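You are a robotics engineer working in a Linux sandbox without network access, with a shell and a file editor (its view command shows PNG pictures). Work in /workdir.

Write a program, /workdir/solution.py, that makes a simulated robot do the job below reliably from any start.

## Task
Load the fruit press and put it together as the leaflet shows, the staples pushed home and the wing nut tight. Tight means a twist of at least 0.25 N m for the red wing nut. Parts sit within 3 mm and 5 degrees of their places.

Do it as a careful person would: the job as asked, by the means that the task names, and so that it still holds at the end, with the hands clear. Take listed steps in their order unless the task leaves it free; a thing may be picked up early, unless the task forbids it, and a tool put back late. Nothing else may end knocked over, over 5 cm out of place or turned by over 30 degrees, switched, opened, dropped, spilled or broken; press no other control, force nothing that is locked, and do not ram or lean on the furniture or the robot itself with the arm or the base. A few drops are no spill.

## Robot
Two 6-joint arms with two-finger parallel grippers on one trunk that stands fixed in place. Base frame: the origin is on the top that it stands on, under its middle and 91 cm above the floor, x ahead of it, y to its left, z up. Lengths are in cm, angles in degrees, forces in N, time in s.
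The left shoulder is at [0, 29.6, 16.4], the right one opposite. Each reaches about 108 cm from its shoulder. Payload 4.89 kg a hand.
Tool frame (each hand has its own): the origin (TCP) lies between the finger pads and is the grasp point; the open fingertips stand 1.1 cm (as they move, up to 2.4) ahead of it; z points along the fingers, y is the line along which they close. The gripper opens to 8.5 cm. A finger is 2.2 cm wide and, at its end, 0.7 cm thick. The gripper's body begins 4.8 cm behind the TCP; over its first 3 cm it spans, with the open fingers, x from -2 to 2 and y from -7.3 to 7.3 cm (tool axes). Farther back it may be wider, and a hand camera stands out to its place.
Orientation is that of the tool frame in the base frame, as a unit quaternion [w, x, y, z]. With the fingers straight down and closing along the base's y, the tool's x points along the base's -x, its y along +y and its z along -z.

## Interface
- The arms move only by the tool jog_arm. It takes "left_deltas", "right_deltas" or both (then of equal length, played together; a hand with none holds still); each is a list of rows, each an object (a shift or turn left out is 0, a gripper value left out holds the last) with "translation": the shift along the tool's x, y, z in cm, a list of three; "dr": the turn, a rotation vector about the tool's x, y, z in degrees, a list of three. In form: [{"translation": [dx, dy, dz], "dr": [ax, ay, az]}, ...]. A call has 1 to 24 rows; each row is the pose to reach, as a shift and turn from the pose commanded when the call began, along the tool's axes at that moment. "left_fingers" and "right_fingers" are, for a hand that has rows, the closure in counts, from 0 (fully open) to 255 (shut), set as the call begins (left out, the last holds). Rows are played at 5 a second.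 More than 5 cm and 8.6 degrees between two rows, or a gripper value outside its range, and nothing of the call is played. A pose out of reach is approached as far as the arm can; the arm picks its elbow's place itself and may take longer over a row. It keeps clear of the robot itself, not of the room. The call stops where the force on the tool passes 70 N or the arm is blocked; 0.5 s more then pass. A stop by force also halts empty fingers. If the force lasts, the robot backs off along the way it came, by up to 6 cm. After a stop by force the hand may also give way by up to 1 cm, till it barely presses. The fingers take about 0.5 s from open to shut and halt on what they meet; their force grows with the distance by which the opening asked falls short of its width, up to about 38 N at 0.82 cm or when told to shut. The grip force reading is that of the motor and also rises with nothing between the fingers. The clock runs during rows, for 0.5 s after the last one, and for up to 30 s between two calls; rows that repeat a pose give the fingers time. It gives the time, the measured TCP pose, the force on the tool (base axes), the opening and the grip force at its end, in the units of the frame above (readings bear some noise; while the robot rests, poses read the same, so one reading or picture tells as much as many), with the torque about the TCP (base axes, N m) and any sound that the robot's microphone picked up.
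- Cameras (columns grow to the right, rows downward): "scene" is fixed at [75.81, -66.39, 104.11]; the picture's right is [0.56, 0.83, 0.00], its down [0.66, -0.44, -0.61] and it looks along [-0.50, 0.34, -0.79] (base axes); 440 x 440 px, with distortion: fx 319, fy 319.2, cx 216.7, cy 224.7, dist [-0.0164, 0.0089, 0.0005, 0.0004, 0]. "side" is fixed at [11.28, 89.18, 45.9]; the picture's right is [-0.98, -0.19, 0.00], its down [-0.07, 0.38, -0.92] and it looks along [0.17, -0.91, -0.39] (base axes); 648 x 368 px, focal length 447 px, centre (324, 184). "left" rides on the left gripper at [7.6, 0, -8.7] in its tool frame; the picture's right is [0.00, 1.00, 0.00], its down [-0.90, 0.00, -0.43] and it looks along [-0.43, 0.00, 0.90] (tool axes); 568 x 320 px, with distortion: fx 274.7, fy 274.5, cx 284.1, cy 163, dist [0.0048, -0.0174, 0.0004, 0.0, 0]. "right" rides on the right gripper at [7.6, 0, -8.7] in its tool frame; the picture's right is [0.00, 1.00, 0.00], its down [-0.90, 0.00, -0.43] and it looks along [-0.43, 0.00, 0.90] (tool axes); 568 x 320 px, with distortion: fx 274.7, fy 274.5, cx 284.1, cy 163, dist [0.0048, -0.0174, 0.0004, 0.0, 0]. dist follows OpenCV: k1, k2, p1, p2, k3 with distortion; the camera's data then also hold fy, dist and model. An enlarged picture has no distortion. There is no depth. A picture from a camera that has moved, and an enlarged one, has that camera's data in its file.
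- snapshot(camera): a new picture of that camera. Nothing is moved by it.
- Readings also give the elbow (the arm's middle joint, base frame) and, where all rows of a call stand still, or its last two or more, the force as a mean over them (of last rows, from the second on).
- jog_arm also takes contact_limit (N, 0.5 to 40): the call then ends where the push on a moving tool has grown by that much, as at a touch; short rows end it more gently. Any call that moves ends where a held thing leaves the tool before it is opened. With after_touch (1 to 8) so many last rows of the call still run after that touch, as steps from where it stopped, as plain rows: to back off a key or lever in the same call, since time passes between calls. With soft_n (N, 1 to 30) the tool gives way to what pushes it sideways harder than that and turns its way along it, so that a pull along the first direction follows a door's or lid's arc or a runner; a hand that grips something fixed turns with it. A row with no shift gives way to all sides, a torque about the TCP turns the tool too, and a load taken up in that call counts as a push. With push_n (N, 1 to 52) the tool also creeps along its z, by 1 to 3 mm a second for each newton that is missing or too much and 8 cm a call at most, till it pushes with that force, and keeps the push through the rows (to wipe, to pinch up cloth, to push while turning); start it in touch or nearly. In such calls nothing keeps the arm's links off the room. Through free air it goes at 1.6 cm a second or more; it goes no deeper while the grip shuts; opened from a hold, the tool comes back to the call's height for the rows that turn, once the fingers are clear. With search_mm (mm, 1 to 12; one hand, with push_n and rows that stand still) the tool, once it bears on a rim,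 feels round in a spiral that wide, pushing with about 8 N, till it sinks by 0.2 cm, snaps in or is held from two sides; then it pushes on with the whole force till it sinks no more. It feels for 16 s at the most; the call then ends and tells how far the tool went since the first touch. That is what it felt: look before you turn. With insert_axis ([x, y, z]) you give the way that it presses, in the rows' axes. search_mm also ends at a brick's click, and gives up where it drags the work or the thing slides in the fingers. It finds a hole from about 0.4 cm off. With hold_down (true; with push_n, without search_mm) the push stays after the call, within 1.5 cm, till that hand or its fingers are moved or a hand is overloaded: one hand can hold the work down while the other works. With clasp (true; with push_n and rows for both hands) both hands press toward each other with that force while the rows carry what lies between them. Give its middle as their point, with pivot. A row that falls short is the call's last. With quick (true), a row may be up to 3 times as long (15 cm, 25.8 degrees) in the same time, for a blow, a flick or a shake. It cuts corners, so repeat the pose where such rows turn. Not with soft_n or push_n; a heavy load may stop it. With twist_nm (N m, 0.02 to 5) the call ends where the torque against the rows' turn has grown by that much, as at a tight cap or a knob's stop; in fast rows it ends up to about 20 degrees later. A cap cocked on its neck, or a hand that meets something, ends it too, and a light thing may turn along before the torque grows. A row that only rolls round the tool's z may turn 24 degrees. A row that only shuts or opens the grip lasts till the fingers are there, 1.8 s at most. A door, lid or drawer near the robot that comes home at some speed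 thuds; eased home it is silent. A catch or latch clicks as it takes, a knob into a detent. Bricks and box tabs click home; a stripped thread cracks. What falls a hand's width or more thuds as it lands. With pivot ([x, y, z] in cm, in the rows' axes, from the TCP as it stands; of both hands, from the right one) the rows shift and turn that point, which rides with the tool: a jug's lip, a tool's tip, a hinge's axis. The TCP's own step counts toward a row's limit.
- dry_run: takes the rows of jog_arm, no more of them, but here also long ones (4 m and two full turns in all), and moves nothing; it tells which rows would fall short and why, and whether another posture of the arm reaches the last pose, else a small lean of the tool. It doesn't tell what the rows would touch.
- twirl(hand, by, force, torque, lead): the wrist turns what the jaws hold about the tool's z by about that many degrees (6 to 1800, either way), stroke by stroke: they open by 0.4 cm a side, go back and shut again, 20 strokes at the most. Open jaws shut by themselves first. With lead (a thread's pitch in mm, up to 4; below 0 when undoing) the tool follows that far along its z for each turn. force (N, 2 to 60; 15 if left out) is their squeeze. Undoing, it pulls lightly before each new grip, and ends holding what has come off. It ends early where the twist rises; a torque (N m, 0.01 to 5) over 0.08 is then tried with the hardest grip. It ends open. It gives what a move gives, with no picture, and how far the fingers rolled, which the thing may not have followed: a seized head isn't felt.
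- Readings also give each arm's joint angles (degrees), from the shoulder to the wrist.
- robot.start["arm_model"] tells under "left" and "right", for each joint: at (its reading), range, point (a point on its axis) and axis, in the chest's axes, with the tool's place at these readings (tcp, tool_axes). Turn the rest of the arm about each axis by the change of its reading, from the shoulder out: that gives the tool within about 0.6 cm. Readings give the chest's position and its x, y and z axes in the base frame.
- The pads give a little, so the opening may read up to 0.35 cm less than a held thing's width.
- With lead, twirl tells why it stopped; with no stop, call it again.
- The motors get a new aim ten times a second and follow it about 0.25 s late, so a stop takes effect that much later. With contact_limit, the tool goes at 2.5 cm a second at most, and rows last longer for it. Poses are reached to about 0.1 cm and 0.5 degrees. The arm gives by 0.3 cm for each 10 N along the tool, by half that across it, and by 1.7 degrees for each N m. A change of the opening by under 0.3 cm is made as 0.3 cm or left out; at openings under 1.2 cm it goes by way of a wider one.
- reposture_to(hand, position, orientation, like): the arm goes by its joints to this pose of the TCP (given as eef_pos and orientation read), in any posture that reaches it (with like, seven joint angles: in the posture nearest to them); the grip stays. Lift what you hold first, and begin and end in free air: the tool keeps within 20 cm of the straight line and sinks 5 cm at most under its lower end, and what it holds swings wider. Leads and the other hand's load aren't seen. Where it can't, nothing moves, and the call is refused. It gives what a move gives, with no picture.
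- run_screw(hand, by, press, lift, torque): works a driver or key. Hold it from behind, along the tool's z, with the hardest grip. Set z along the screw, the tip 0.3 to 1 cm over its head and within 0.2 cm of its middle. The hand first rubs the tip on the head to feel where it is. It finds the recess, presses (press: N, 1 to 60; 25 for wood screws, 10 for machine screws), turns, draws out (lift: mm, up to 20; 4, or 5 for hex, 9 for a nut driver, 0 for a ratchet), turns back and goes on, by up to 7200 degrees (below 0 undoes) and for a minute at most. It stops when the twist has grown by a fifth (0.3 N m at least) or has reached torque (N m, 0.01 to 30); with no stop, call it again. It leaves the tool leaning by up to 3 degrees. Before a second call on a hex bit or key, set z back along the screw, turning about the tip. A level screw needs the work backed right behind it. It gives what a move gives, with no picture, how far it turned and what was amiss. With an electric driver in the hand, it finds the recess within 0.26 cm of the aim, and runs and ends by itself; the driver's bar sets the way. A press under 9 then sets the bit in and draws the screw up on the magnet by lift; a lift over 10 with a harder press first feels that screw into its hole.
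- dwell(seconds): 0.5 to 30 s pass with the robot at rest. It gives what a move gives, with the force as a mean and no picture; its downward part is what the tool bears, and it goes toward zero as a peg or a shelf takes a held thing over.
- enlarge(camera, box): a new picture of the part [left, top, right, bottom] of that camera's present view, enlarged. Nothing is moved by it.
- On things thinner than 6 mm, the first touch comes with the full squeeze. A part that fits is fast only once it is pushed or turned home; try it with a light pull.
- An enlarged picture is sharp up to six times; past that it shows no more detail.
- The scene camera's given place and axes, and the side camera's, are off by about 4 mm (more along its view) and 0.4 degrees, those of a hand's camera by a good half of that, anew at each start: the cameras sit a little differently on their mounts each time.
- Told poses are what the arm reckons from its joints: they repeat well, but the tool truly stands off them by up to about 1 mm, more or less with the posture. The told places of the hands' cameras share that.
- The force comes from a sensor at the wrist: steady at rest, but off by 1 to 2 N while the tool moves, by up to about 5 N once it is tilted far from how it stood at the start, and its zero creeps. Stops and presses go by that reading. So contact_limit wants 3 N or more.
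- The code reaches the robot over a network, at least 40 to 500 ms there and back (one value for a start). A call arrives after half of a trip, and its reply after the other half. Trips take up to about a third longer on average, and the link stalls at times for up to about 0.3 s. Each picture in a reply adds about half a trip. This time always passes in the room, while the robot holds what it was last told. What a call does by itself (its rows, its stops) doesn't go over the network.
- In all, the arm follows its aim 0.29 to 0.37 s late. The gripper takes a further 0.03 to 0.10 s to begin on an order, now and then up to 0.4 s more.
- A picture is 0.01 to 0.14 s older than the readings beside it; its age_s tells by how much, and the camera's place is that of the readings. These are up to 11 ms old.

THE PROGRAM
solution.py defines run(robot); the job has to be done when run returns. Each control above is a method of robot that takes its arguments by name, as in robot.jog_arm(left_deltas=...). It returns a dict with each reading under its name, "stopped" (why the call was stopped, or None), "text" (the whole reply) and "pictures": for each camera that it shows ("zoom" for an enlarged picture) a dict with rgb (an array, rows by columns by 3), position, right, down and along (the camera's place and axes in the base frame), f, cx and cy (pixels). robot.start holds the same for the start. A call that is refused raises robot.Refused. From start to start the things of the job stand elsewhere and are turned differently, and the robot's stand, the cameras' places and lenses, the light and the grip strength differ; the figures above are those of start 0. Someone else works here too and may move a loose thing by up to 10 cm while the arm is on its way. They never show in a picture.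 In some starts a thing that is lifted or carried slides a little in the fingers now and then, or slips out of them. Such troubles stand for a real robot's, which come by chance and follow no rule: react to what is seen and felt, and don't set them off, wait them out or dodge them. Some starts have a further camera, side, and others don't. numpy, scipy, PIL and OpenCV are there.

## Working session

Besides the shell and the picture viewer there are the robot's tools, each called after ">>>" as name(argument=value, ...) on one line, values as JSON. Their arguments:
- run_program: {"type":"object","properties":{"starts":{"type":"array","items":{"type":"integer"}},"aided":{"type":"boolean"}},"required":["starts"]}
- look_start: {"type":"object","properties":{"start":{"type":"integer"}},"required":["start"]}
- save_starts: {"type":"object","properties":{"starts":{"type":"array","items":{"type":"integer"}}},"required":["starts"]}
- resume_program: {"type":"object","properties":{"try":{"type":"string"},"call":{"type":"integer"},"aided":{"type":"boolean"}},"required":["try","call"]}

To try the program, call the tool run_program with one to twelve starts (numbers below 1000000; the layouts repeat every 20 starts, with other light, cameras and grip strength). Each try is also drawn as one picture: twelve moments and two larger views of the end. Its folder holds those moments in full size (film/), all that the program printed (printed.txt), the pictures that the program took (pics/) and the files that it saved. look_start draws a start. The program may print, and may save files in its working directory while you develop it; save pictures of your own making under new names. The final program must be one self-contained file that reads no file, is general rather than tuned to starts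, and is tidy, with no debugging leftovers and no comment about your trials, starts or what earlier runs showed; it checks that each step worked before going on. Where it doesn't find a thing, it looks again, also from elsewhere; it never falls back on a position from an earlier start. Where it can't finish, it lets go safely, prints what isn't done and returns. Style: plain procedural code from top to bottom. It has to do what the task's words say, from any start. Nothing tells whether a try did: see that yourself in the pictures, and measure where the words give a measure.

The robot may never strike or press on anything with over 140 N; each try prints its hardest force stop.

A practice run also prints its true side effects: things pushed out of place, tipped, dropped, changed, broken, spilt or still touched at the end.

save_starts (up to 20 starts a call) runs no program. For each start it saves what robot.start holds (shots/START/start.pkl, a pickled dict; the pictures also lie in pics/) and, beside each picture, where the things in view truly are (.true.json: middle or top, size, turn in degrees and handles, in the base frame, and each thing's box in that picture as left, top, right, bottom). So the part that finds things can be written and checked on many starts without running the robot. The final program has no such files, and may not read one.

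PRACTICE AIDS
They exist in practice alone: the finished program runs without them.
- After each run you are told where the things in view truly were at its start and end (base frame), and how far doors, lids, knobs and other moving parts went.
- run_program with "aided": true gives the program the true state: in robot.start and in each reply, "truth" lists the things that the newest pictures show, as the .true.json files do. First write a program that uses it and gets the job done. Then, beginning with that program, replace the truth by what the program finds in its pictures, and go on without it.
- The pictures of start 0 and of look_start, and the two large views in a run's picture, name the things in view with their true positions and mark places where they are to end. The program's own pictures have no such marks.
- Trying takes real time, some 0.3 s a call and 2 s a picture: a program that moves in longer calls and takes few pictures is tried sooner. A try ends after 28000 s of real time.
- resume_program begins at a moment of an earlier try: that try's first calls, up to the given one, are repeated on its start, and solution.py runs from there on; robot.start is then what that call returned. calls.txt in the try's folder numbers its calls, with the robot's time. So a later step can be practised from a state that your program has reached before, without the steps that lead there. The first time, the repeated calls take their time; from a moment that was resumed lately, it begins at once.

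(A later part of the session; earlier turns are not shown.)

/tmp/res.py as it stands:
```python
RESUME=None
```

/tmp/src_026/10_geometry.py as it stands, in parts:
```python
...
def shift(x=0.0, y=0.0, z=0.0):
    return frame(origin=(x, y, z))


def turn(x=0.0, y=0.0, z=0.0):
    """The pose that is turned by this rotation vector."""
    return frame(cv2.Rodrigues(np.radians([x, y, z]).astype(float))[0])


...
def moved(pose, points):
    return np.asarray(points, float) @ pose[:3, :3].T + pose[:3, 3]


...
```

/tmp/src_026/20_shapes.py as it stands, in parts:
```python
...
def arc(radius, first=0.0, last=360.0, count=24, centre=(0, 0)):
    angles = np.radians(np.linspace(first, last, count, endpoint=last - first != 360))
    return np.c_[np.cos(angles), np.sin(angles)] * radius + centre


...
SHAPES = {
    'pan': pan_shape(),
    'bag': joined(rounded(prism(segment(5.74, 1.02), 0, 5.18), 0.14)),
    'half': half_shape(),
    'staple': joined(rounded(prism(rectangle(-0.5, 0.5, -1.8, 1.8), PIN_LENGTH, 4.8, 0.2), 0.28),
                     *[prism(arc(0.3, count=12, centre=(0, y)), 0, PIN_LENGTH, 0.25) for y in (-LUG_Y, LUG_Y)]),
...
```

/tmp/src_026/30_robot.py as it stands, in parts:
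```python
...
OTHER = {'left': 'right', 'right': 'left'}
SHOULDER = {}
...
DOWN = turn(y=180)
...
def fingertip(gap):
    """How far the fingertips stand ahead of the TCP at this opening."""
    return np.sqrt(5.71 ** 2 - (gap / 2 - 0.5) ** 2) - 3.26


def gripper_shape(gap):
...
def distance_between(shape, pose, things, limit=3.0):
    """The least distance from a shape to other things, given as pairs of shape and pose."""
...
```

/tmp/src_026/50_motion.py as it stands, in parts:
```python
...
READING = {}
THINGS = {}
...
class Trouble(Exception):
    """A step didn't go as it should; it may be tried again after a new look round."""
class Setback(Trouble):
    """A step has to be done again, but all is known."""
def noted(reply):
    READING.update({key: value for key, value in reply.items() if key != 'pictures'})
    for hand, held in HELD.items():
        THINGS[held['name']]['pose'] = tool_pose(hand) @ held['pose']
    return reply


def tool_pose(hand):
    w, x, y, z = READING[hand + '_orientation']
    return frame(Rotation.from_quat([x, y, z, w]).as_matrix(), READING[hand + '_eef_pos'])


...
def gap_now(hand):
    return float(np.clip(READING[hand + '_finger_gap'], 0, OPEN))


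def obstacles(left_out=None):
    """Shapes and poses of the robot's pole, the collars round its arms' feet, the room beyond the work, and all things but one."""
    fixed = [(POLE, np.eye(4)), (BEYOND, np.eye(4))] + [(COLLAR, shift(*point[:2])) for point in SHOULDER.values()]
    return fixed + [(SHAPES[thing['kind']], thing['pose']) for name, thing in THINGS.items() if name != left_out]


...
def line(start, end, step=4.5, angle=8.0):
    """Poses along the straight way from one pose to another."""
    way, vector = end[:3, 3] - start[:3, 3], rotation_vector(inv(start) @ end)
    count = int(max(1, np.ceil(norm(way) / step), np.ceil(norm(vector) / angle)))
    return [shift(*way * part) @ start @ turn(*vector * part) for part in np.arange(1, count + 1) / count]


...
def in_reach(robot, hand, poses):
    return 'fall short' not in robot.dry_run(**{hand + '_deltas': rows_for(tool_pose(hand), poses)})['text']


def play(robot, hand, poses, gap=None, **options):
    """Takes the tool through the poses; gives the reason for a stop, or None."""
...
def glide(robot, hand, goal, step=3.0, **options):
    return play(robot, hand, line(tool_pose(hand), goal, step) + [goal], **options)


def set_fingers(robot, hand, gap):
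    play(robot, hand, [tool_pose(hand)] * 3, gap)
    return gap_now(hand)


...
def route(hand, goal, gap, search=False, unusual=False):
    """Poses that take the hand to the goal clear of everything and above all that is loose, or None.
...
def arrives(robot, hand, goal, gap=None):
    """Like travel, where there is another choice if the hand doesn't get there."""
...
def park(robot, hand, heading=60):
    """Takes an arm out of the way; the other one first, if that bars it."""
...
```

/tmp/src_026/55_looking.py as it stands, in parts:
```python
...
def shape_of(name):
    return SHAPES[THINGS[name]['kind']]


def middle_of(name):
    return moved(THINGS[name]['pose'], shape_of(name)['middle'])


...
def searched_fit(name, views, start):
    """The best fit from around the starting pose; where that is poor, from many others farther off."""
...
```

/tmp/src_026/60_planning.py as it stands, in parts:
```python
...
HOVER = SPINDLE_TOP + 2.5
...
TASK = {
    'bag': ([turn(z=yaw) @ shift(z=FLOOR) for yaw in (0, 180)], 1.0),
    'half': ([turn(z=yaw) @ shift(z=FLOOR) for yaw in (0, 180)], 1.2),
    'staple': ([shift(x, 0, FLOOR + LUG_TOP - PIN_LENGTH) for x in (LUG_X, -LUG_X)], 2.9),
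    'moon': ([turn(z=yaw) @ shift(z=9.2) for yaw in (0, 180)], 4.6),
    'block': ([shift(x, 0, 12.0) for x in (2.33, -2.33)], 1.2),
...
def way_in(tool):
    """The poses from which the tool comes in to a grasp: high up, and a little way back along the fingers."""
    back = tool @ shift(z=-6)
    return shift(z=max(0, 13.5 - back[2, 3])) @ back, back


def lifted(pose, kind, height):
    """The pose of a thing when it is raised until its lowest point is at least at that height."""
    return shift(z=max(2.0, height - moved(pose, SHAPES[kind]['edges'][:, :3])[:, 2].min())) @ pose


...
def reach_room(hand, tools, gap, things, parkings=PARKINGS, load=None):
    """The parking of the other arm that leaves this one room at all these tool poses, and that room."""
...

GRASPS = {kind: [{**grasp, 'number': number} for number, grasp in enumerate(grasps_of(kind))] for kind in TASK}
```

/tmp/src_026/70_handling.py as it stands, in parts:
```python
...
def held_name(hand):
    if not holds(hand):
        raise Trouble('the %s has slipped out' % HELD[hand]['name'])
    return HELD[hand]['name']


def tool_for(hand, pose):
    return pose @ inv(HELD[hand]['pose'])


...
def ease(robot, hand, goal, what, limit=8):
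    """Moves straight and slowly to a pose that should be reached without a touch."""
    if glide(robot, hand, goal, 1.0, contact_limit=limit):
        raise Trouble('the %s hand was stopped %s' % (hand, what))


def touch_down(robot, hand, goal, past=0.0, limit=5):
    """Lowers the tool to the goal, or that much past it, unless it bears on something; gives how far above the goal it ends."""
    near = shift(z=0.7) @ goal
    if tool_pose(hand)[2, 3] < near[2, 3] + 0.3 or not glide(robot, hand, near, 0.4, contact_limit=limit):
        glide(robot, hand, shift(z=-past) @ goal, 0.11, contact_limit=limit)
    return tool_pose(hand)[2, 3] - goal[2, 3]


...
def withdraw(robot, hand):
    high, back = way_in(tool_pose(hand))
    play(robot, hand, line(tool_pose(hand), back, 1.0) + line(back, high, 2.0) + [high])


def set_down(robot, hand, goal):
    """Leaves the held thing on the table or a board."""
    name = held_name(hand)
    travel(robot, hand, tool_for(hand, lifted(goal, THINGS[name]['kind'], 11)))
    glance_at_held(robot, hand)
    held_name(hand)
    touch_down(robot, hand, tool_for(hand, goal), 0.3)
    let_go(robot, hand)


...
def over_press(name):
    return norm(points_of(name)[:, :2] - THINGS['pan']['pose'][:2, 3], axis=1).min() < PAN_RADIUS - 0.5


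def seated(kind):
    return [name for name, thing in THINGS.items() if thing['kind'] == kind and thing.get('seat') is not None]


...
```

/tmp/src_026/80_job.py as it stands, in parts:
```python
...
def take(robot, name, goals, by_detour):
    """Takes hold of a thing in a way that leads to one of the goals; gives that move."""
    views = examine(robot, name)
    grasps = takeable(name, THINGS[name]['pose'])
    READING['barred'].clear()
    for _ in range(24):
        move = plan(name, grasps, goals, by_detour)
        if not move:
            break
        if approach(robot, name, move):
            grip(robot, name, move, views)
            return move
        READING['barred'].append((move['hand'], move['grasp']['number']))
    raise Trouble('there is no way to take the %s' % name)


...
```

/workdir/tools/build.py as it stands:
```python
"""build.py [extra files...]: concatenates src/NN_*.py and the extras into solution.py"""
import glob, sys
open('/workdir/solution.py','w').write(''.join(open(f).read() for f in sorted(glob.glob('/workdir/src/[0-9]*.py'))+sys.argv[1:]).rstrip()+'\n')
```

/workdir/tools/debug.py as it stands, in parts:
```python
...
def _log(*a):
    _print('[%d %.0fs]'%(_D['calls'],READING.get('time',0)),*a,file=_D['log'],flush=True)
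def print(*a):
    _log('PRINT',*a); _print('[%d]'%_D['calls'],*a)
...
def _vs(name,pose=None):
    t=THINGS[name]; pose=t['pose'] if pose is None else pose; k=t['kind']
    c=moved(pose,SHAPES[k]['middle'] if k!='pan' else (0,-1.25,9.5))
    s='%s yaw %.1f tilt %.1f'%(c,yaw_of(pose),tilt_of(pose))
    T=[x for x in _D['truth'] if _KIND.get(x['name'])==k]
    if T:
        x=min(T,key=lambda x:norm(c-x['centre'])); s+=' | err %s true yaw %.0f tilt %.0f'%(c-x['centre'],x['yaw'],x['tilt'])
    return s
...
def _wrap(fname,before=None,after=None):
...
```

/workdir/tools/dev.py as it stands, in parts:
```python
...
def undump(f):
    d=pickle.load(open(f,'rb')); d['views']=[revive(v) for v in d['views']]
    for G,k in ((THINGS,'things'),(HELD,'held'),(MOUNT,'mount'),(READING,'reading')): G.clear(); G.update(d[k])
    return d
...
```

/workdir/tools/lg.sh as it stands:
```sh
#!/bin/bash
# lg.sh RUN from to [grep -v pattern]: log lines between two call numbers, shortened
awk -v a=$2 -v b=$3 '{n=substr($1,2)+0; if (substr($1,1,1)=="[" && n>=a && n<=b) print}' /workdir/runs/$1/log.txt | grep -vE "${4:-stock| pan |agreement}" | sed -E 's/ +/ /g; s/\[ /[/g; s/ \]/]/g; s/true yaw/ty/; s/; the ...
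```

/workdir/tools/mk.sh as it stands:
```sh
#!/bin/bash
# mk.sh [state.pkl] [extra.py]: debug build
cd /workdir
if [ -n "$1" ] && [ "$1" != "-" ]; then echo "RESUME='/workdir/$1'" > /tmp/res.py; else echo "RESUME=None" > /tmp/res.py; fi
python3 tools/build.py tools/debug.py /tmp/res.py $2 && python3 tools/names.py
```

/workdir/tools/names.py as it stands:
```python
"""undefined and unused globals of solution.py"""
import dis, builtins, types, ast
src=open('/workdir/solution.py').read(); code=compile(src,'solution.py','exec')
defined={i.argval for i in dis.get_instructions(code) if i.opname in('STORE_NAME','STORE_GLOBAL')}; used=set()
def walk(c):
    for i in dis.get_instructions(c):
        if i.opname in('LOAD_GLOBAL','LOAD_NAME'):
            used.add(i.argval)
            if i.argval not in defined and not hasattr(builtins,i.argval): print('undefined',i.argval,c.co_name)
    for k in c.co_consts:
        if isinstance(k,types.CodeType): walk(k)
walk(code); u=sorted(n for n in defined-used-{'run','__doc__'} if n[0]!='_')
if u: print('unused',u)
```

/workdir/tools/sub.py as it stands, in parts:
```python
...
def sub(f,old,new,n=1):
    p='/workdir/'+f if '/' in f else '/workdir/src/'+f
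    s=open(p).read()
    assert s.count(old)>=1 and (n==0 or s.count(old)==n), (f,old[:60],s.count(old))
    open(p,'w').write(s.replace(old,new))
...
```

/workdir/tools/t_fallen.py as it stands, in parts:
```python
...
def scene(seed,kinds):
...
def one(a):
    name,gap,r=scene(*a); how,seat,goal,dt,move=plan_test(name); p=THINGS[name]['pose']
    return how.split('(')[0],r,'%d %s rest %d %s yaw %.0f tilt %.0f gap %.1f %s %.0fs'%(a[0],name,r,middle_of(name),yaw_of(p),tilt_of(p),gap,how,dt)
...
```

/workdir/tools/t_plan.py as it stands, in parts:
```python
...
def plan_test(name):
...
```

```bash
cd /workdir && python3 - <<'EOF'
import sys; sys.path.insert(0,'tools')
from sub import *
sub('60_planning.py','''GRASPS = {kind:''','''def openness(name, pose):
    """How far a thing at this pose keeps from the other things, the arms' feet and the ends of the work space."""
    middle = moved(pose, shape_of(name)['middle'])[:2]
    others = [(shape, place) for shape, place in obstacles(name) if shape is not SHAPES['board']]
    return min(distance_between(shape_of(name), pose, others, 8), middle[0] - 12, 50 - abs(middle[1]),
               *[norm(middle - point[:2]) - 18 for point in SHOULDER.values()])


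def pressing_tools(name):
    """Tool poses at which the shut fingers rest on a thing, the most upright first."""
    for lean, spin in [(0, 0)] + [(lean, spin) for lean in (25, 45) for spin in (0, 180, 90)]:
        for heading in range(0, 360, 45):
            tool = shift(*middle_of(name)) @ turn(z=heading) @ turn(y=lean) @ turn(z=spin) @ DOWN @ shift(z=-fingertip(0))
            while distance_between(gripper_shape(0), tool, [(shape_of(name), THINGS[name]['pose'])]) < 0:
                tool = shift(z=0.2) @ tool
            yield tool


def plan_dragging(name):
    """Ways to draw a thing into the open with fingers that press on it: the hand, the other's parking, the tool's pose and the shift."""
    pose, things, tools = THINGS[name]['pose'], obstacles(name), list(pressing_tools(name))
    ways = [shift(*xy) for length in (4, 8) for xy in arc(length, count=16)]
    ways = [way for way in ways if openness(name, way @ pose) > openness(name, pose) + 0.5]
    for way in sorted(ways, key=lambda way: -openness(name, way @ pose)):
        gaps = [distance_between(shape_of(name), shift(z=0.4) @ step, things) for step in [pose] + line(pose, way @ pose, 1.0)]
        for tool in tools if min(gaps) > min(gaps[0] - 0.1, 0) else []:
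            for hand in SIDE if min(hand_room(step, 0, things) for step in [tool] + line(tool, way @ tool, 2.0)) > 0.3 else []:
                parking, room = reach_room(hand, [tool, way_in(tool)[0], way @ tool, way_in(way @ tool)[0]], 0, things)
                if room > 0.8:
                    yield hand, parking, tool, way


GRASPS = {kind:''')
sub('70_handling.py','''def set_down(robot, hand, goal):''','''def drag(robot, name):
    """Draws a wedged thing into the open; tells whether a hand could get at it."""
    for _, (hand, parking, tool, way) in zip(range(6), plan_dragging(name)):
        park(robot, OTHER[hand], parking)
        if arrives(robot, hand, way_in(tool)[0], 0) and in_reach(robot, hand, [way_in(tool)[1], tool, way @ tool]):
            ease(robot, hand, way_in(tool)[1], 'above the ' + name)
            ease(robot, hand, shift(z=1.2) @ tool, 'on its way to the ' + name)
            touch_down(robot, hand, tool, 0.6, 4)
            start = shift(z=-0.2) @ tool_pose(hand)
            play(robot, hand, [start] * 2)
            glide(robot, hand, way @ start, 0.5, contact_limit=15)
            THINGS[name]['pose'] = shift(*(tool_pose(hand) - start)[:2, 3]) @ THINGS[name]['pose']
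            withdraw(robot, hand)
            return True
    return False


def set_down(robot, hand, goal):''')
sub('80_job.py','''    raise Trouble('there is no way to take the %s' % name)''','''    if not over_press(name) and drag(robot, name):
        raise Setback('the %s had to be drawn into the open' % name)
    raise Trouble('there is no way to take the %s' % name)''')
EOF
cat > tools/t_drag.py <<'EOF'
exec(open('/workdir/tools/t_fallen.py').read().split("def one(a):")[0])
def show(name):
    t=time.time(); m=next(plan_dragging(name),None); print(name,middle_of(name),'open %.1f'%openness(name,THINGS[name]['pose']),m and (m[0],m[1],m[2][:3,2],m[3][:3,3]),'%.0fs'%(time.time()-t))
    if m: THINGS[name]['pose']=m[3]@THINGS[name]['pose']; print('   then',plan_test(name)[0])
d=undump('runs/025_start114/f202_examine.pkl'); READING.update(tried=[],barred=[]); name=d['name']
THINGS[name]['pose']=searched_fit(name,d['views'],THINGS[name]['pose'])[0]; show(name)
for s in (5011,5028): show(scene(s,'bag moon block plate nut washer'.split())[0])
EOF
python3 tools/t_drag.py
```

```text
bag 1 [ 36.39 -15.19   3.18] open 0.7 ('left', 60, array([ 0.,  0., -1.]), array([8., 0., 0.])) 0s
   then HANDOVER
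moon 1 [14.38  1.96  1.39] open 2.4 ('left', 60, array([ 0.,  0., -1.]), array([ 3.06, -7.39,  0.  ])) 0s
   then HANDOVER
bag 1 [19.1  47.    2.59] open -4.0 ('right', 20, array([-0.3 ,  0.3 , -0.91]), array([3.7 , 1.53, 0.  ])) 1s
   then 
```

```bash
cd /workdir && cat >> tools/debug.py <<'EOF'
def _dr(r,robot,name): _log('dragged',name,r,_vs(name))
_wrap('drag',before=lambda robot,name:_log('drag',name,_vs(name)),after=_dr)
EOF
cat > /tmp/xs.py <<'EOF'


_nk=next_kind
def next_kind():
    k=_nk(); return k if k=='bag' else None
EOF
tools/mk.sh runs/025_start114/state195.pkl /tmp/xs.py
```

```text
(no output)
```

>>> resume_program(try="025_start114", call=195, aided=true)

```text
start 114: the program ran to its end; ended at 647 s after 116 calls; force stops 0; side effects: none; picture: runs/028_start114/film.png
truly, at the start (base frame, cm): fruit press pan middle [34.5, -0.4, 9.5], turned -92.0 degrees; press basket half middle [47.9, 34.6, 5.5], turned -59.0 degrees; basket staple middle [26.0, 35.9, 4.0], turned -94.0 degrees; apple pulp bag middle [40.6, -25.1, 3.8], turned -78.0 degrees; half moon board middle [27.0, -24.4, 2.6], turned 143.0 degrees; pressing block middle [22.0, 29.0, 2.4], turned 167.0 degrees; press basket half middle [34.8, 30.7, 5.5], turned -94.0 degrees; basket staple middle [26.4, 40.8, 4.0], turned -94.0 degrees; apple pulp bag middle [13.3, -1.0, 2.6], turned -9.0 degrees; half moon board middle [21.8, -43.6, 2.6], turned 4.0 degrees; pressing block middle [35.7, 46.4, 2.0], turned 132.0 degrees; pressure plate middle [44.1, -40.4, 2.4], turned -148.0 degrees; brass thrust washer middle [32.6, -41.8, 2.2], turned -82.0 degrees; red wing nut middle [31.6, -35.1, 2.7], turned 8.0 degrees; fruit press leaflet middle [63.1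, -2.2, 13.3], turned -91.0 degrees; dark press board middle [32.6, -31.3, 1.6], turned -82.0 degrees
truly, at the end (base frame, cm): fruit press pan middle [34.5, -0.4, 9.5], turned -92.0 degrees; press basket half middle [47.9, 34.6, 5.5], turned -59.0 degrees; basket staple middle [26.0, 35.9, 4.0], turned -94.0 degrees; apple pulp bag middle [39.2, -0.6, 6.6], turned -92.0 degrees; half moon board middle [27.9, -24.2, 2.6], turned 141.0 degrees; pressing block middle [22.0, 29.0, 2.4], turned 167.0 degrees; press basket half middle [34.8, 30.7, 5.5], turned -94.0 degrees; basket staple middle [26.4, 40.8, 4.0], turned -94.0 degrees; apple pulp bag middle [32.4, -0.4, 6.6], turned 89.0 degrees; half moon board middle [22.0, -43.3, 2.6], turned 2.0 degrees; pressing block middle [35.7, 46.4, 2.0], turned 132.0 degrees; pressure plate middle [44.4, -40.8, 2.4], turned -149.0 degrees; brass thrust washer middle [32.8, -41.8, 2.2], turned -84.0 degrees; red wing nut middle [32.1, -35.1, 2.7], turned 6.0 degrees
[215] the bag 1 had to be drawn into the open
[237] the bag 1 had to be drawn into the open
[309] not done: half, staple, moon, block, plate, washer, nut
```

```bash
cd /workdir && tools/lg.sh 028_start114 195 400 | head -40; ls runs/028_start114/*.jpg | head
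```

```text
[195 422s] === state bag 1
[202 436s] examine bag 1 2 0.72 [36.4 -15.19 3.17] yaw 4.6 tilt 73.8 | err [0.1 -0.09 0.07] ty 3 tilt 75
[202 436s] detour bag 1 None
[202 436s] drag bag 1 [36.4 -15.19 3.17] yaw 4.6 tilt 73.8 | err [0.1 -0.09 0.07] ty 3 tilt 75
[212 456s] STOP left the force on the tool changed by as much as F [0.1, -0.9, 1.1] T [0.14, 0.02, 0.02] gap 0.0
[212 459s] touch -0.30 [0.1 -0.9 1.1]
[214 460s] STOP left the force on the tool changed by as much as F [1.3, -0.8, 0.4] T [0.15, 0.08, -0.01] gap 0.0
[215 465s] dragged bag 1 True [39.99 -15.18 3.17] yaw 4.6 tilt 73.8 | err [-0.01 -0.48 0.07] ty 4 tilt 74
[215 465s] PRINT the bag 1 had to be drawn into the open
[215 465s] === state bag 1
[224 484s] examine bag 1 2 0.74 [40.11 -14.79 3.15] yaw 5.0 tilt 73.8 | err [0.11 -0.09 0.05] ty 4 tilt 74
[224 484s] detour bag 1 None
[224 484s] drag bag 1 [40.11 -14.79 3.15] yaw 5.0 tilt 73.8 | err [0.11 -0.09 0.05] ty 4 tilt 74
[234 504s] STOP left the force on the tool changed by as much as F [-0.1, -1.0, 0.9] T [0.16, -0.02, 0.0] gap 0.0
[234 507s] touch -0.31 [-0.1 -1. 0.9]
[236 508s] STOP left the force on the tool changed by as much as F [0.7, -1.2, -0.6] T [0.17, 0.03, 0.01] gap 0.0
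[237 513s] dragged bag 1 True [43.64 -14.79 3.15] yaw 5.0 tilt 73.8 | err [0.04 -0.09 0.05] ty 4 tilt 71
[237 513s] PRINT the bag 1 had to be drawn into the open
[237 513s] === state bag 1
[246 532s] examine bag 1 2 0.75 [43.66 -14.78 3.11] yaw 4.6 tilt 69.8 | err [0.06 -0.08 0.01] ty 4 tilt 71
[246 532s] detour bag 1 None
[246 532s] passing bag 1 left 117 (97, array([50.27, 14.13, 24.6]), array([-0.14, -0.58, -0.8]), array([0.42, 0.79, -0.45]))
[252 547s] take bag 1 left 60 tip [0. 3.23 2.6] no 117 tilt 40 open 7.0 room 1.6 slant 0
[256 554s] closed 5.20
[257 554s] held bag 1 1 0.65 gap 5.20 slip [0.2 0.01 0.2] [-0.01 0.5 -0.22] [43.43 -14.79 3.16] yaw 4.3 tilt 70.0 | err [-0.17 0.01 0.06] ty 5 tilt 71
[261 562s] held bag 1 1 0.72 gap 5.20 slip [0.19 -0.01 0.31] [-0.03 0.67 -0.27] [43.35 -14.87 14.14] yaw 3.5 tilt 70.1 | err [-0.15 -0.07 -0.06] ty 4 tilt 71
[261 562s] passing bag 1 left 117 (97, array([50.27, 14.13, 24.6]), array([-0.12, -0.58, -0.8]), array([0.42, 0.79, -0.45]))
[265 569s] held bag 1 1 0.69 gap 5.20 slip [0.2 -0. 0.34] [-0.16 0.54 -0.12] [50.25 14.14 24.59] yaw 21.7 tilt 53.3 | err [-0.15 -0.06 -0.11] ty 9 tilt 54
[271 579s] held bag 1 2 0.67 gap 5.20 slip [0.01 -0. 0.25] [-0.17 -0.06 -0.38] [50.46 14.14 24.66] yaw 22.5 tilt 53.4 | err [0.06 -0.06 -0.04] ty 9 tilt 54
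[273 587s] closed 4.56
[276 591s] held bag 1 1 0.71 gap 4.56 slip [-0.03 -0.01 0.06] [-0.07 0.17 0.04] [50.52 14.27 24.59] yaw 22.4 tilt 53.2 | err [0.12 -0.03 -0.11] ty 9 tilt 54
[285 606s] held bag 1 2 0.59 gap 4.56 slip [-0.14 -0.05 -0.1] [-0.09 0.7 -0.19] [39.6 -0.52 24.22] yaw -91.3 tilt 0.4 | err [0.1 0.08 0.12] ty -92 tilt 1
[291 616s] held bag 1 2 0.65 gap 4.56 slip [-0.06 -0.05 0.03] [0. -0.1 -0.] [39.7 -0.53 7.44] yaw -92.0 tilt 1.1 | err [0.2 -0.03 -0.06] ty -92 tilt 0
[293 622s] touch 0.07 [-1.1 0.2 -0.1]
[295 622s] held bag 1 2 0.65 gap 4.56 slip [-0.03 -0.07 0.02] [-0.01 0.08 -0.03] [39.3 -0.57 6.68] yaw -91.5 tilt 0.2 | err [0.2 0.03 -0.02] ty -92 tilt 1
[295 622s] seat bag 1 0.65 ok off [0.07 0.09 0.17 0.25] [0.06 0.05 4.1] [39.3 -0.57 6.68] yaw -91.5 tilt 0.2 | err [0.2 0.03 -0.02] ty -92 tilt 1
[301 627s] seat bag 1 0.70 ok off [0.19 0.02 0.16 2.83] [0.05 0.31 3.87] [39.41 -0.58 6.61] yaw -91.8 tilt 2.8 | err [0.21 0.02 0.01] ty -92 tilt 0
[309 647s] PRINT not done: half, staple, moon, block, plate, washer, nut
[309 647s] cpu 18 rss 154
runs/028_start114/d202_ex_bag1.jpg
runs/028_start114/d224_ex_bag1.jpg
runs/028_start114/d246_ex_bag1.jpg
runs/028_start114/d257_held_bag1.jpg
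runs/028_start114/d261_held_bag1.jpg
runs/028_start114/d265_held_bag1.jpg
runs/028_start114/d271_held_bag1.jpg
runs/028_start114/d276_held_bag1.jpg
runs/028_start114/d285_held_bag1.jpg
runs/028_start114/d291_held_bag1.jpg
```

```bash
cd /workdir && cat > tools/x_drop2.py <<'EOF'


# ---- practice only: lets parts fall early on their way to the press, to try the recovery
_bring=bring_to_seat
_DR={'done':set()}
def bring_to_seat(robot,hand,place):
    name=held_name(hand); kind=THINGS[name]['kind']
    if 'dice' not in _DR:
        _DR['dice']=np.random.default_rng(int(abs(THINGS['pan']['pose'][0,3])*1e6)); print('drops',DROPS(_DR))
    key=(kind,len(seated(kind)))
    if key in _DR['plan'] and key not in _DR['done']:
        _DR['done'].add(key)
        poses=route(hand,tool_for(hand,THINGS['pan']['pose']@lifted(place,kind,HOVER)),gap_now(hand),True)
        n=next((i for i,p in enumerate(poses) if norm((p-THINGS['pan']['pose'])[:2,3])<16),len(poses))
        k=int(_DR['dice'].uniform(0,max(n-1,0)))
        if k: play(robot,hand,poses[:k])
        _log('DROP',name,middle_of(name))
        play(robot,hand,poses[k:k+3],gap_now(hand)+1.0); noted(robot.dwell(seconds=1.0)); set_fingers(robot,hand,0)
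        raise Trouble('the held thing left the tool')
    return _bring(robot,hand,place)
def DROPS(D):
    keys=[(k,i) for k in TASK for i in range(len(TASK[k][0]))]
    D['plan']=[keys[i] for i in sorted(D['dice'].choice(len(keys),5,replace=False))]; return D['plan']
EOF
tools/mk.sh - tools/x_drop2.py; rm -rf runs/00[1-57-9]_*/pics runs/01*_*/pics runs/02[0-5]_*/pics; du -sh runs
```

```text
12G	runs
```

>>> run_program(starts=[136,137,138,139,141,143,146,152], aided=true)

```text
start 136: the program ran to its end; ended at 3053 s after 1318 calls; force stops 0; side effects: none; picture: runs/029_start136/film.png
truly, at the start (base frame, cm): fruit press pan middle [37.5, -1.6, 9.5], turned -88.0 degrees; press basket half middle [50.4, 33.5, 5.5], turned -54.0 degrees; basket staple middle [26.8, 31.4, 4.0], turned -89.0 degrees; apple pulp bag middle [14.8, -14.9, 2.6], turned 61.0 degrees; half moon board middle [25.3, -24.8, 2.6], turned -91.0 degrees; pressing block middle [15.9, 28.9, 1.2], turned 9.0 degrees; press basket half middle [36.0, 27.0, 5.5], turned -89.0 degrees; basket staple middle [26.8, 36.4, 4.0], turned -89.0 degrees; apple pulp bag middle [38.2, -19.9, 3.8], turned 26.0 degrees; half moon board middle [24.4, -39.5, 2.6], turned 88.0 degrees; pressing block middle [14.3, 13.8, 1.2], turned 84.0 degrees; pressure plate middle [52.4, -40.4, 1.9], turned 30.0 degrees; brass thrust washer middle [33.6, -42.1, 2.2], turned -91.0 degrees; red wing nut middle [33.7, -35.3, 2.7], turned -1.0 degrees; fruit press leaflet middle [63.0, -1.5, 13.3], turned -90.0 degrees; dark press board middle [35.3, -31.7, 1.6], turned -91.0 degrees
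truly, at the end (base frame, cm): fruit press pan middle [37.5, -1.6, 9.5], turned -88.0 degrees; press basket half middle [35.0, -1.7, 8.3], turned 92.0 degrees; basket staple middle [38.4, 6.5, 11.7], turned -89.0 degrees; apple pulp bag middle [42.1, -1.5, 6.6], turned -88.0 degrees; half moon board middle [42.1, -1.7, 10.6], turned -88.0 degrees; pressing block middle [38.7, -3.9, 13.2], turned 92.0 degrees; press basket half middle [42.2, -1.6, 8.3], turned -88.0 degrees; basket staple middle [38.8, -9.8, 11.7], turned -88.0 degrees; apple pulp bag middle [35.4, -1.7, 6.6], turned 92.0 degrees; half moon board middle [35.2, -1.6, 10.6], turned 92.0 degrees; pressing block middle [38.6, 0.7, 13.2], turned -88.0 degrees; pressure plate middle [38.7, -1.6, 15.6], turned -62.0 degrees; brass thrust washer middle [38.7, -1.6, 17.0], turned -176.0 degrees; red wing nut middle [38.7, -1.6, 18.7], turned -177.0 degrees
[89] drops [('half', 1), ('staple', 0), ('block', 0), ('block', 1), ('nut', 0)]
[221] the held thing left the tool
[347] the held thing left the tool
[524] the fingers did not close on the moon 1 as they should
[719] the held thing left the tool
[880] the held thing left the tool
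[1101] the held thing left the tool
[1318] the press is put together

start 137: the program ran to its end; ended at 2822 s after 1406 calls; force stops 0; side effects: fpress pulp1 was dropped, not set down; fpress moon1 was dropped, not set down; fpress moon0 was dropped, not set down; picture: runs/029_start137/film.png
truly, at the start (base frame, cm): fruit press pan middle [31.7, -3.4, 9.5], turned -89.0 degrees; press basket half middle [54.5, 27.8, 4.3], turned 134.0 degrees; basket staple middle [24.8, 29.0, 4.0], turned -84.0 degrees; apple pulp bag middle [47.1, -24.5, 3.8], turned -89.0 degrees; half moon board middle [28.1, -24.8, 2.6], turned 126.0 degrees; pressing block middle [12.6, 4.2, 1.2], turned 99.0 degrees; press basket half middle [34.3, 25.5, 5.5], turned -84.0 degrees; basket staple middle [24.3, 34.0, 4.0], turned -84.0 degrees; apple pulp bag middle [38.6, -24.5, 3.8], turned -89.0 degrees; half moon board middle [15.9, -30.8, 1.4], turned 83.0 degrees; pressing block middle [13.5, 16.7, 1.2], turned -4.0 degrees; pressure plate middle [53.1, -38.9, 2.0], turned -77.0 degrees; brass thrust washer middle [35.3, -42.0, 2.2], turned -89.0 degrees; red wing nut middle [35.3, -35.2, 2.7], turned 1.0 degrees; fruit press leaflet middle [64.0, -2.1, 13.3], turned -87.0 degrees; dark press board middle [36.7, -31.5, 1.6], turned -89.0 degrees
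truly, at the end (base frame, cm): fruit press pan middle [31.7, -3.4, 9.5], turned -89.0 degrees; press basket half middle [36.5, -3.4, 8.3], turned -89.0 degrees; basket staple middle [33.0, -11.5, 11.7], turned 90.0 degrees; apple pulp bag middle [36.2, -3.3, 6.6], turned -89.0 degrees; half moon board middle [29.5, -3.3, 10.6], turned 92.0 degrees; pressing block middle [32.9, -5.6, 13.2], turned 91.0 degrees; press basket half middle [29.3, -3.4, 8.3], turned 91.0 degrees; basket staple middle [32.8, 4.8, 11.7], turned 90.0 degrees; apple pulp bag middle [29.5, -3.4, 6.6], turned 91.0 degrees; half moon board middle [36.4, -3.4, 10.6], turned -90.0 degrees; pressing block middle [32.8, -1.1, 13.2], turned 91.0 degrees; pressure plate middle [32.9, -3.3, 15.6], turned -56.0 degrees; brass thrust washer middle [32.8, -3.3, 17.0], turned 160.0 degrees; red wing nut middle [32.9, -3.4, 18.7], turned -82.0 degrees
[79] drops [('bag', 0), ('moon', 0), ('moon', 1), ('block', 1), ('washer', 0)]
[83] the held thing left the tool
[451] the held thing left the tool
[583] the held thing left the tool
[760] the held thing left the tool
[855] the left arm fell short
[942] the block 2 lies on another side than it seemed
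[1073] the held thing left the tool
[1156] the fingers did not close on the washer as they should
[1406] the press is put together

start 138: the program ran to its end; ended at 3174 s after 1555 calls; force stops 0; side effects: none; picture: runs/029_start138/film.png
truly, at the start (base frame, cm): fruit press pan middle [35.3, 2.1, 9.5], turned -90.0 degrees; press basket half middle [44.6, 31.1, 5.5], turned -124.0 degrees; basket staple middle [22.9, 33.0, 4.0], turned -90.0 degrees; apple pulp bag middle [44.8, -34.2, 3.8], turned 31.0 degrees; half moon board middle [19.4, -20.7, 2.6], turned 149.0 degrees; pressing block middle [18.0, 2.8, 1.2], turned -28.0 degrees; press basket half middle [32.1, 28.6, 5.5], turned -90.0 degrees; basket staple middle [22.9, 38.0, 4.0], turned -90.0 degrees; apple pulp bag middle [42.9, -20.2, 3.8], turned 142.0 degrees; half moon board middle [22.0, -45.4, 2.1], turned 117.0 degrees; pressing block middle [24.2, 22.4, 2.4], turned -175.0 degrees; pressure plate middle [46.9, -46.7, 1.8], turned -167.0 degrees; brass thrust washer middle [30.9, -39.3, 2.2], turned -93.0 degrees; red wing nut middle [31.2, -32.5, 2.7], turned -3.0 degrees; beech press board middle [33.0, 28.6, 1.9], turned -90.0 degrees
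truly, at the end (base frame, cm): fruit press pan middle [35.3, 2.1, 9.5], turned -90.0 degrees; press basket half middle [33.0, 2.2, 8.3], turned 90.0 degrees; basket staple middle [36.6, -5.8, 11.7], turned -90.0 degrees; apple pulp bag middle [39.9, 2.1, 6.6], turned -90.0 degrees; half moon board middle [40.1, 2.3, 10.6], turned -89.0 degrees; pressing block middle [36.5, 4.4, 13.2], turned 91.0 degrees; press basket half middle [40.2, 2.3, 8.3], turned -90.0 degrees; basket staple middle [36.6, 10.4, 11.7], turned -89.0 degrees; apple pulp bag middle [33.2, 2.1, 6.6], turned 90.0 degrees; half moon board middle [33.2, 2.2, 10.6], turned 90.0 degrees; pressing block middle [36.6, -0.1, 13.2], turned -89.0 degrees; pressure plate middle [36.5, 2.1, 15.6], turned -146.0 degrees; brass thrust washer middle [36.5, 2.1, 17.0], turned 179.0 degrees; red wing nut middle [36.6, 2.1, 18.7], turned -102.0 degrees
[93] drops [('bag', 0), ('staple', 0), ('moon', 0), ('block', 1), ('plate', 0)]
[96] the held thing left the tool
[349] the left hand was stopped lifting the staple 1
[446] the held thing left the tool
[644] the held thing left the tool
[828] the fingers did not close on the block 1 as they should
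[972] the left hand was stopped lifting the block 2
[1055] the held thing left the tool
[1211] the held thing left the tool
[1555] the press is put together

start 139: the program ran to its end; ended at 2496 s after 1220 calls; force stops 0; side effects: fpress pulp1 was dropped, not set down; fpress basket0 was dropped, not set down; fpress plate was dropped, not set down; picture: runs/029_start139/film.png
truly, at the start (base frame, cm): fruit press pan middle [34.5, 4.7, 9.5], turned -87.0 degrees; press basket half middle [49.8, 36.1, 5.2], turned 173.0 degrees; basket staple middle [25.6, 40.2, 4.0], turned -89.0 degrees; apple pulp bag middle [45.7, -14.9, 3.8], turned 65.0 degrees; half moon board middle [14.7, 3.2, 1.4], turned 127.0 degrees; pressing block middle [35.6, 48.8, 2.4], turned 93.0 degrees; press basket half middle [34.7, 35.8, 5.5], turned -89.0 degrees; basket staple middle [25.5, 45.2, 4.0], turned -89.0 degrees; apple pulp bag middle [36.0, -17.3, 3.8], turned -98.0 degrees; half moon board middle [25.6, -16.1, 2.6], turned 25.0 degrees; pressing block middle [19.0, 35.8, 1.2], turned -174.0 degrees; pressure plate middle [18.2, -33.9, 2.4], turned -21.0 degrees; brass thrust washer middle [30.2, -34.0, 2.2], turned -98.0 degrees; red wing nut middle [31.1, -27.3, 2.7], turned -8.0 degrees; fruit press leaflet middle [63.5, 3.6, 13.3], turned -89.0 degrees; dark press board middle [33.1, -23.9, 1.6], turned -98.0 degrees
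truly, at the end (base frame, cm): fruit press pan middle [34.5, 4.7, 9.5], turned -87.0 degrees; press basket half middle [32.1, 4.4, 8.3], turned 93.0 degrees; basket staple middle [36.2, -3.6, 11.7], turned -87.0 degrees; apple pulp bag middle [39.1, 4.9, 6.6], turned -87.0 degrees; half moon board middle [32.2, 4.5, 10.6], turned 93.0 degrees; pressing block middle [35.8, 2.4, 13.2], turned -86.0 degrees; press basket half middle [39.3, 4.9, 8.3], turned -87.0 degrees; basket staple middle [35.2, 12.7, 11.7], turned -87.0 degrees; apple pulp bag middle [32.4, 4.5, 6.6], turned 92.0 degrees; half moon board middle [39.2, 4.7, 10.6], turned -88.0 degrees; pressing block middle [35.6, 7.1, 13.2], turned -87.0 degrees; pressure plate middle [35.6, 4.7, 15.6], turned -119.0 degrees; brass thrust washer middle [35.7, 4.8, 17.0], turned -130.0 degrees; red wing nut middle [35.7, 4.7, 18.7], turned -84.0 degrees
truly, parts that move: island near top drawer slides from 0 (shut) to 482 (open) mm: 0 at the start, 0 to 0 on the way, 0 at the end
[86] drops [('bag', 0), ('half', 1), ('staple', 1), ('plate', 0), ('washer', 0)]
[90] the held thing left the tool
[296] the held thing left the tool
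[471] the held thing left the tool
[807] the held thing left the tool
[959] the held thing left the tool
[1220] the press is put together

start 141: the program ran to its end; ended at 3622 s after 1483 calls; force stops 0; side effects: fpress basket1 was dropped, not set down; fpress moon0 was dropped, not set down; fpress pulp1 was dropped, not set down; picture: runs/029_start141/film.png
truly, at the start (base frame, cm): fruit press pan middle [37.7, 0.3, 9.5], turned -89.0 degrees; press basket half middle [51.5, 34.4, 5.1], turned -123.0 degrees; basket staple middle [25.4, 34.9, 4.0], turned -92.0 degrees; apple pulp bag middle [15.7, -8.5, 2.6], turned 50.0 degrees; half moon board middle [42.8, -19.6, 2.6], turned -154.0 degrees; pressing block middle [46.9, 18.7, 2.4], turned -10.0 degrees; press basket half middle [34.4, 30.1, 5.5], turned -92.0 degrees; basket staple middle [25.6, 39.9, 4.0], turned -92.0 degrees; apple pulp bag middle [38.9, -49.9, 2.6], turned 179.0 degrees; half moon board middle [14.3, -25.0, 1.4], turned -87.0 degrees; pressing block middle [22.9, 19.4, 2.4], turned 34.0 degrees; pressure plate middle [21.8, -41.3, 2.4], turned 179.0 degrees; brass thrust washer middle [33.0, -41.9, 2.2], turned -92.0 degrees; red wing nut middle [33.3, -35.1, 2.7], turned -2.0 degrees; fruit press leaflet middle [62.7, -0.1, 13.3], turned -93.0 degrees; dark press board middle [34.9, -31.5, 1.6], turned -92.0 degrees
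truly, at the end (base frame, cm): fruit press pan middle [37.7, 0.3, 9.5], turned -89.0 degrees; press basket half middle [35.3, 0.2, 8.3], turned 91.0 degrees; basket staple middle [38.9, 8.4, 11.7], turned -88.0 degrees; apple pulp bag middle [35.6, 0.2, 6.6], turned 90.0 degrees; half moon board middle [43.9, -11.1, 1.4], turned -175.0 degrees; pressing block middle [46.9, 18.9, 2.4], turned -10.0 degrees; press basket half middle [42.6, 0.4, 8.3], turned -89.0 degrees; basket staple middle [39.0, -7.9, 11.7], turned -90.0 degrees; apple pulp bag middle [42.3, 0.3, 6.6], turned 91.0 degrees; half moon board middle [14.3, -25.0, 1.4], turned -87.0 degrees; pressing block middle [23.0, 19.6, 2.4], turned 34.0 degrees; pressure plate middle [21.8, -41.3, 2.4], turned 179.0 degrees; brass thrust washer middle [33.0, -41.9, 2.2], turned -92.0 degrees; red wing nut middle [33.3, -35.1, 2.7], turned -2.0 degrees
[85] drops [('bag', 0), ('half', 1), ('staple', 1), ('moon', 0), ('block', 0)]
[89] the held thing left the tool
[328] the held thing left the tool
[520] the held thing left the tool
[526] the left arm fell short
[613] the left hand was stopped lifting the staple 2
[705] the fingers did not close on the staple 2 as they should
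[830] the held thing left the tool
[915] there is no way to take the moon 2
[1000] there is no way to take the moon 2
[1078] there is no way to take the moon 2
[1159] there is no way to take the moon 2
[1239] there is no way to take the moon 2
[1315] there is no way to take the moon 2
[1398] there is no way to take the moon 2
[1479] there is no way to take the moon 2
[1483] not done: moon, block, plate, washer, nut

start 143: the program ran to its end; ended at 3907 s after 1791 calls; force stops 0; side effects: fpress moon0 was dropped, not set down; fpress nut was dropped, not set down; fpress basket0 was dropped, not set down; picture: runs/029_start143/film.png
truly, at the start (base frame, cm): fruit press pan middle [37.2, -0.9, 9.5], turned -91.0 degrees; press basket half middle [47.8, 29.2, 5.1], turned -32.0 degrees; basket staple middle [23.9, 32.1, 4.0], turned -90.0 degrees; apple pulp bag middle [35.0, -16.0, 3.5], turned -173.0 degrees; half moon board middle [42.1, -49.7, 1.4], turned -170.0 degrees; pressing block middle [26.7, 45.6, 1.2], turned -57.0 degrees; press basket half middle [33.0, 27.6, 5.5], turned -90.0 degrees; basket staple middle [24.0, 37.1, 4.0], turned -90.0 degrees; apple pulp bag middle [13.8, -2.4, 2.6], turned 7.0 degrees; half moon board middle [12.4, -25.9, 1.4], turned 48.0 degrees; pressing block middle [12.8, 24.0, 1.2], turned -5.0 degrees; pressure plate middle [50.7, -38.7, 2.4], turned 159.0 degrees; brass thrust washer middle [34.3, -41.8, 2.2], turned -90.0 degrees; red wing nut middle [34.3, -35.0, 2.7], turned 0.0 degrees; fruit press leaflet middle [65.9, -1.1, 13.3], turned -90.0 degrees; beech press board middle [33.9, 27.6, 1.9], turned -90.0 degrees
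truly, at the end (base frame, cm): fruit press pan middle [37.2, -0.9, 9.5], turned -91.0 degrees; press basket half middle [34.9, -0.8, 8.3], turned 89.0 degrees; basket staple middle [38.7, 7.2, 11.7], turned 89.0 degrees; apple pulp bag middle [41.8, -1.0, 6.6], turned -92.0 degrees; half moon board middle [35.1, -0.8, 10.6], turned 89.0 degrees; pressing block middle [38.4, 1.4, 13.2], turned -91.0 degrees; press basket half middle [42.0, -1.1, 8.3], turned -92.0 degrees; basket staple middle [38.3, -9.0, 11.7], turned 88.0 degrees; apple pulp bag middle [35.1, -0.9, 6.6], turned 89.0 degrees; half moon board middle [41.9, -1.0, 10.6], turned -91.0 degrees; pressing block middle [38.3, -3.2, 13.2], turned 89.0 degrees; pressure plate middle [38.4, -1.0, 15.6], turned 131.0 degrees; brass thrust washer middle [38.4, -1.0, 17.0], turned 89.0 degrees; red wing nut middle [38.4, -0.9, 18.7], turned -123.0 degrees
truly, parts that move: island near top drawer slides from 0 (shut) to 482 (open) mm: 0 at the start, 0 to 0 on the way, 0 at the end
[90] drops [('half', 1), ('moon', 0), ('moon', 1), ('washer', 0), ('nut', 0)]
[231] the held thing left the tool
[468] the fingers did not close on the moon 1 as they should
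[568] the held thing left the tool
[657] stopped in row 6 (right hand): the held thing left the tool; the commanded pose is now the measured one
[750] stopped in row 6 (right hand): the held thing left the tool; the commanded pose is now the measured one
[831] the moon 2 had to be drawn into the open
[912] the held thing left the tool
[1216] the held thing left the tool
[1335] a washer is not to be seen
[1471] the held thing left the tool
[1556] the left hand was stopped lifting the nut
[1791] the press is put together

start 146: the program ran to its end; ended at 3202 s after 1369 calls; force stops 0; side effects: none; picture: runs/029_start146/film.png
truly, at the start (base frame, cm): fruit press pan middle [30.0, 3.5, 9.5], turned -90.0 degrees; press basket half middle [45.6, 40.4, 5.2], turned 143.0 degrees; basket staple middle [20.1, 39.1, 4.0], turned -86.0 degrees; apple pulp bag middle [41.1, -15.0, 3.8], turned 59.0 degrees; half moon board middle [19.8, -18.3, 2.6], turned 176.0 degrees; pressing block middle [26.5, 50.5, 1.2], turned 104.0 degrees; press basket half middle [29.4, 35.2, 5.5], turned -86.0 degrees; basket staple middle [19.7, 44.1, 4.0], turned -86.0 degrees; apple pulp bag middle [31.9, -19.5, 3.8], turned -90.0 degrees; half moon board middle [9.1, -29.1, 1.4], turned -176.0 degrees; pressing block middle [40.7, 22.6, 2.4], turned -165.0 degrees; pressure plate middle [48.6, -30.8, 1.8], turned 59.0 degrees; brass thrust washer middle [28.5, -36.9, 2.2], turned -90.0 degrees; red wing nut middle [28.5, -30.1, 2.7], turned 0.0 degrees; glass cake stand middle [87.2, 34.3, 3.6], turned -90.0 degrees
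truly, at the end (base frame, cm): fruit press pan middle [30.0, 3.5, 9.5], turned -90.0 degrees; press basket half middle [27.6, 3.3, 8.3], turned 90.0 degrees; basket staple middle [31.2, 11.4, 11.7], turned -89.0 degrees; apple pulp bag middle [34.5, 3.6, 6.6], turned -90.0 degrees; half moon board middle [27.8, 3.3, 10.6], turned 90.0 degrees; pressing block middle [31.2, 5.9, 13.2], turned -89.0 degrees; press basket half middle [34.7, 3.3, 8.3], turned -90.0 degrees; basket staple middle [31.1, -4.8, 11.7], turned 90.0 degrees; apple pulp bag middle [27.8, 3.5, 6.6], turned 90.0 degrees; half moon board middle [34.7, 3.3, 10.6], turned -89.0 degrees; pressing block middle [31.2, 1.1, 13.2], turned -90.0 degrees; pressure plate middle [31.2, 3.5, 15.6], turned 96.0 degrees; brass thrust washer middle [31.2, 3.5, 17.0], turned -146.0 degrees; red wing nut middle [31.2, 3.5, 18.7], turned 30.0 degrees
truly, parts that move: island near top drawer slides from 0 (shut) to 482 (open) mm: 0 at the start, 0 to 0 on the way, 0 at the end
[120] drops [('half', 0), ('staple', 0), ('staple', 1), ('block', 0), ('plate', 0)]
[214] the held thing left the tool
[363] the half 1 has turned too far in the fingers
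[445] the held thing left the tool
[582] row 1 steps farther than a row can; nothing moved
[863] the held thing left the tool
[1061] the held thing left the tool
[1369] the press is put together

start 152: the program ran to its end; ended at 2986 s after 1447 calls; force stops 0; side effects: fpress basket0 was dropped, not set down; fpress basket1 was dropped, not set down; fpress moon0 was dropped, not set down; picture: runs/029_start152/film.png
truly, at the start (base frame, cm): fruit press pan middle [35.0, -1.5, 9.5], turned -90.0 degrees; press basket half middle [56.4, 40.3, 3.3], turned -67.0 degrees; basket staple middle [25.4, 34.9, 4.0], turned -87.0 degrees; apple pulp bag middle [48.3, -27.3, 3.8], turned 12.0 degrees; half moon board middle [29.0, -20.6, 2.6], turned -92.0 degrees; pressing block middle [24.9, 16.3, 2.3], turned -44.0 degrees; press basket half middle [34.8, 31.0, 5.5], turned -87.0 degrees; basket staple middle [25.2, 39.9, 4.0], turned -87.0 degrees; apple pulp bag middle [33.0, -50.2, 2.6], turned 0.0 degrees; half moon board middle [22.3, -41.9, 2.6], turned -81.0 degrees; pressing block middle [17.4, 1.6, 1.2], turned -163.0 degrees; pressure plate middle [47.3, -43.1, 2.4], turned 103.0 degrees; brass thrust washer middle [33.5, -41.9, 2.2], turned -90.0 degrees; red wing nut middle [33.5, -35.1, 2.7], turned 0.0 degrees; fruit press leaflet middle [63.1, 0.7, 13.3], turned -89.0 degrees; dark press board middle [35.0, -31.5, 1.6], turned -90.0 degrees
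truly, at the end (base frame, cm): fruit press pan middle [34.9, -1.5, 9.5], turned -90.0 degrees; press basket half middle [39.9, -1.6, 8.3], turned -90.0 degrees; basket staple middle [36.1, -9.7, 11.7], turned 91.0 degrees; apple pulp bag middle [32.7, -1.5, 6.6], turned 90.0 degrees; half moon board middle [32.8, -1.5, 10.6], turned 90.0 degrees; pressing block middle [36.2, -3.7, 13.2], turned -89.0 degrees; press basket half middle [32.6, -1.5, 8.3], turned 90.0 degrees; basket staple middle [36.3, 6.5, 11.7], turned -90.0 degrees; apple pulp bag middle [39.5, -1.6, 6.6], turned -90.0 degrees; half moon board middle [39.6, -1.5, 10.6], turned -90.0 degrees; pressing block middle [36.1, 0.9, 13.2], turned 91.0 degrees; pressure plate middle [36.2, -1.4, 15.6], turned 13.0 degrees; brass thrust washer middle [36.1, -1.4, 17.0], turned -152.0 degrees; red wing nut middle [36.2, -1.5, 18.7], turned -101.0 degrees
truly, parts that move: island near top drawer slides from 0 (shut) to 482 (open) mm: 0 at the start, 0 to 0 on the way, 0 at the end
[76] drops [('half', 0), ('half', 1), ('staple', 0), ('moon', 0), ('moon', 1)]
[169] the held thing left the tool
[325] the held thing left the tool
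[484] the held thing left the tool
[690] the held thing left the tool
[860] the held thing left the tool
[968] the moon 1 has turned too far in the fingers
[1447] the press is put together
```

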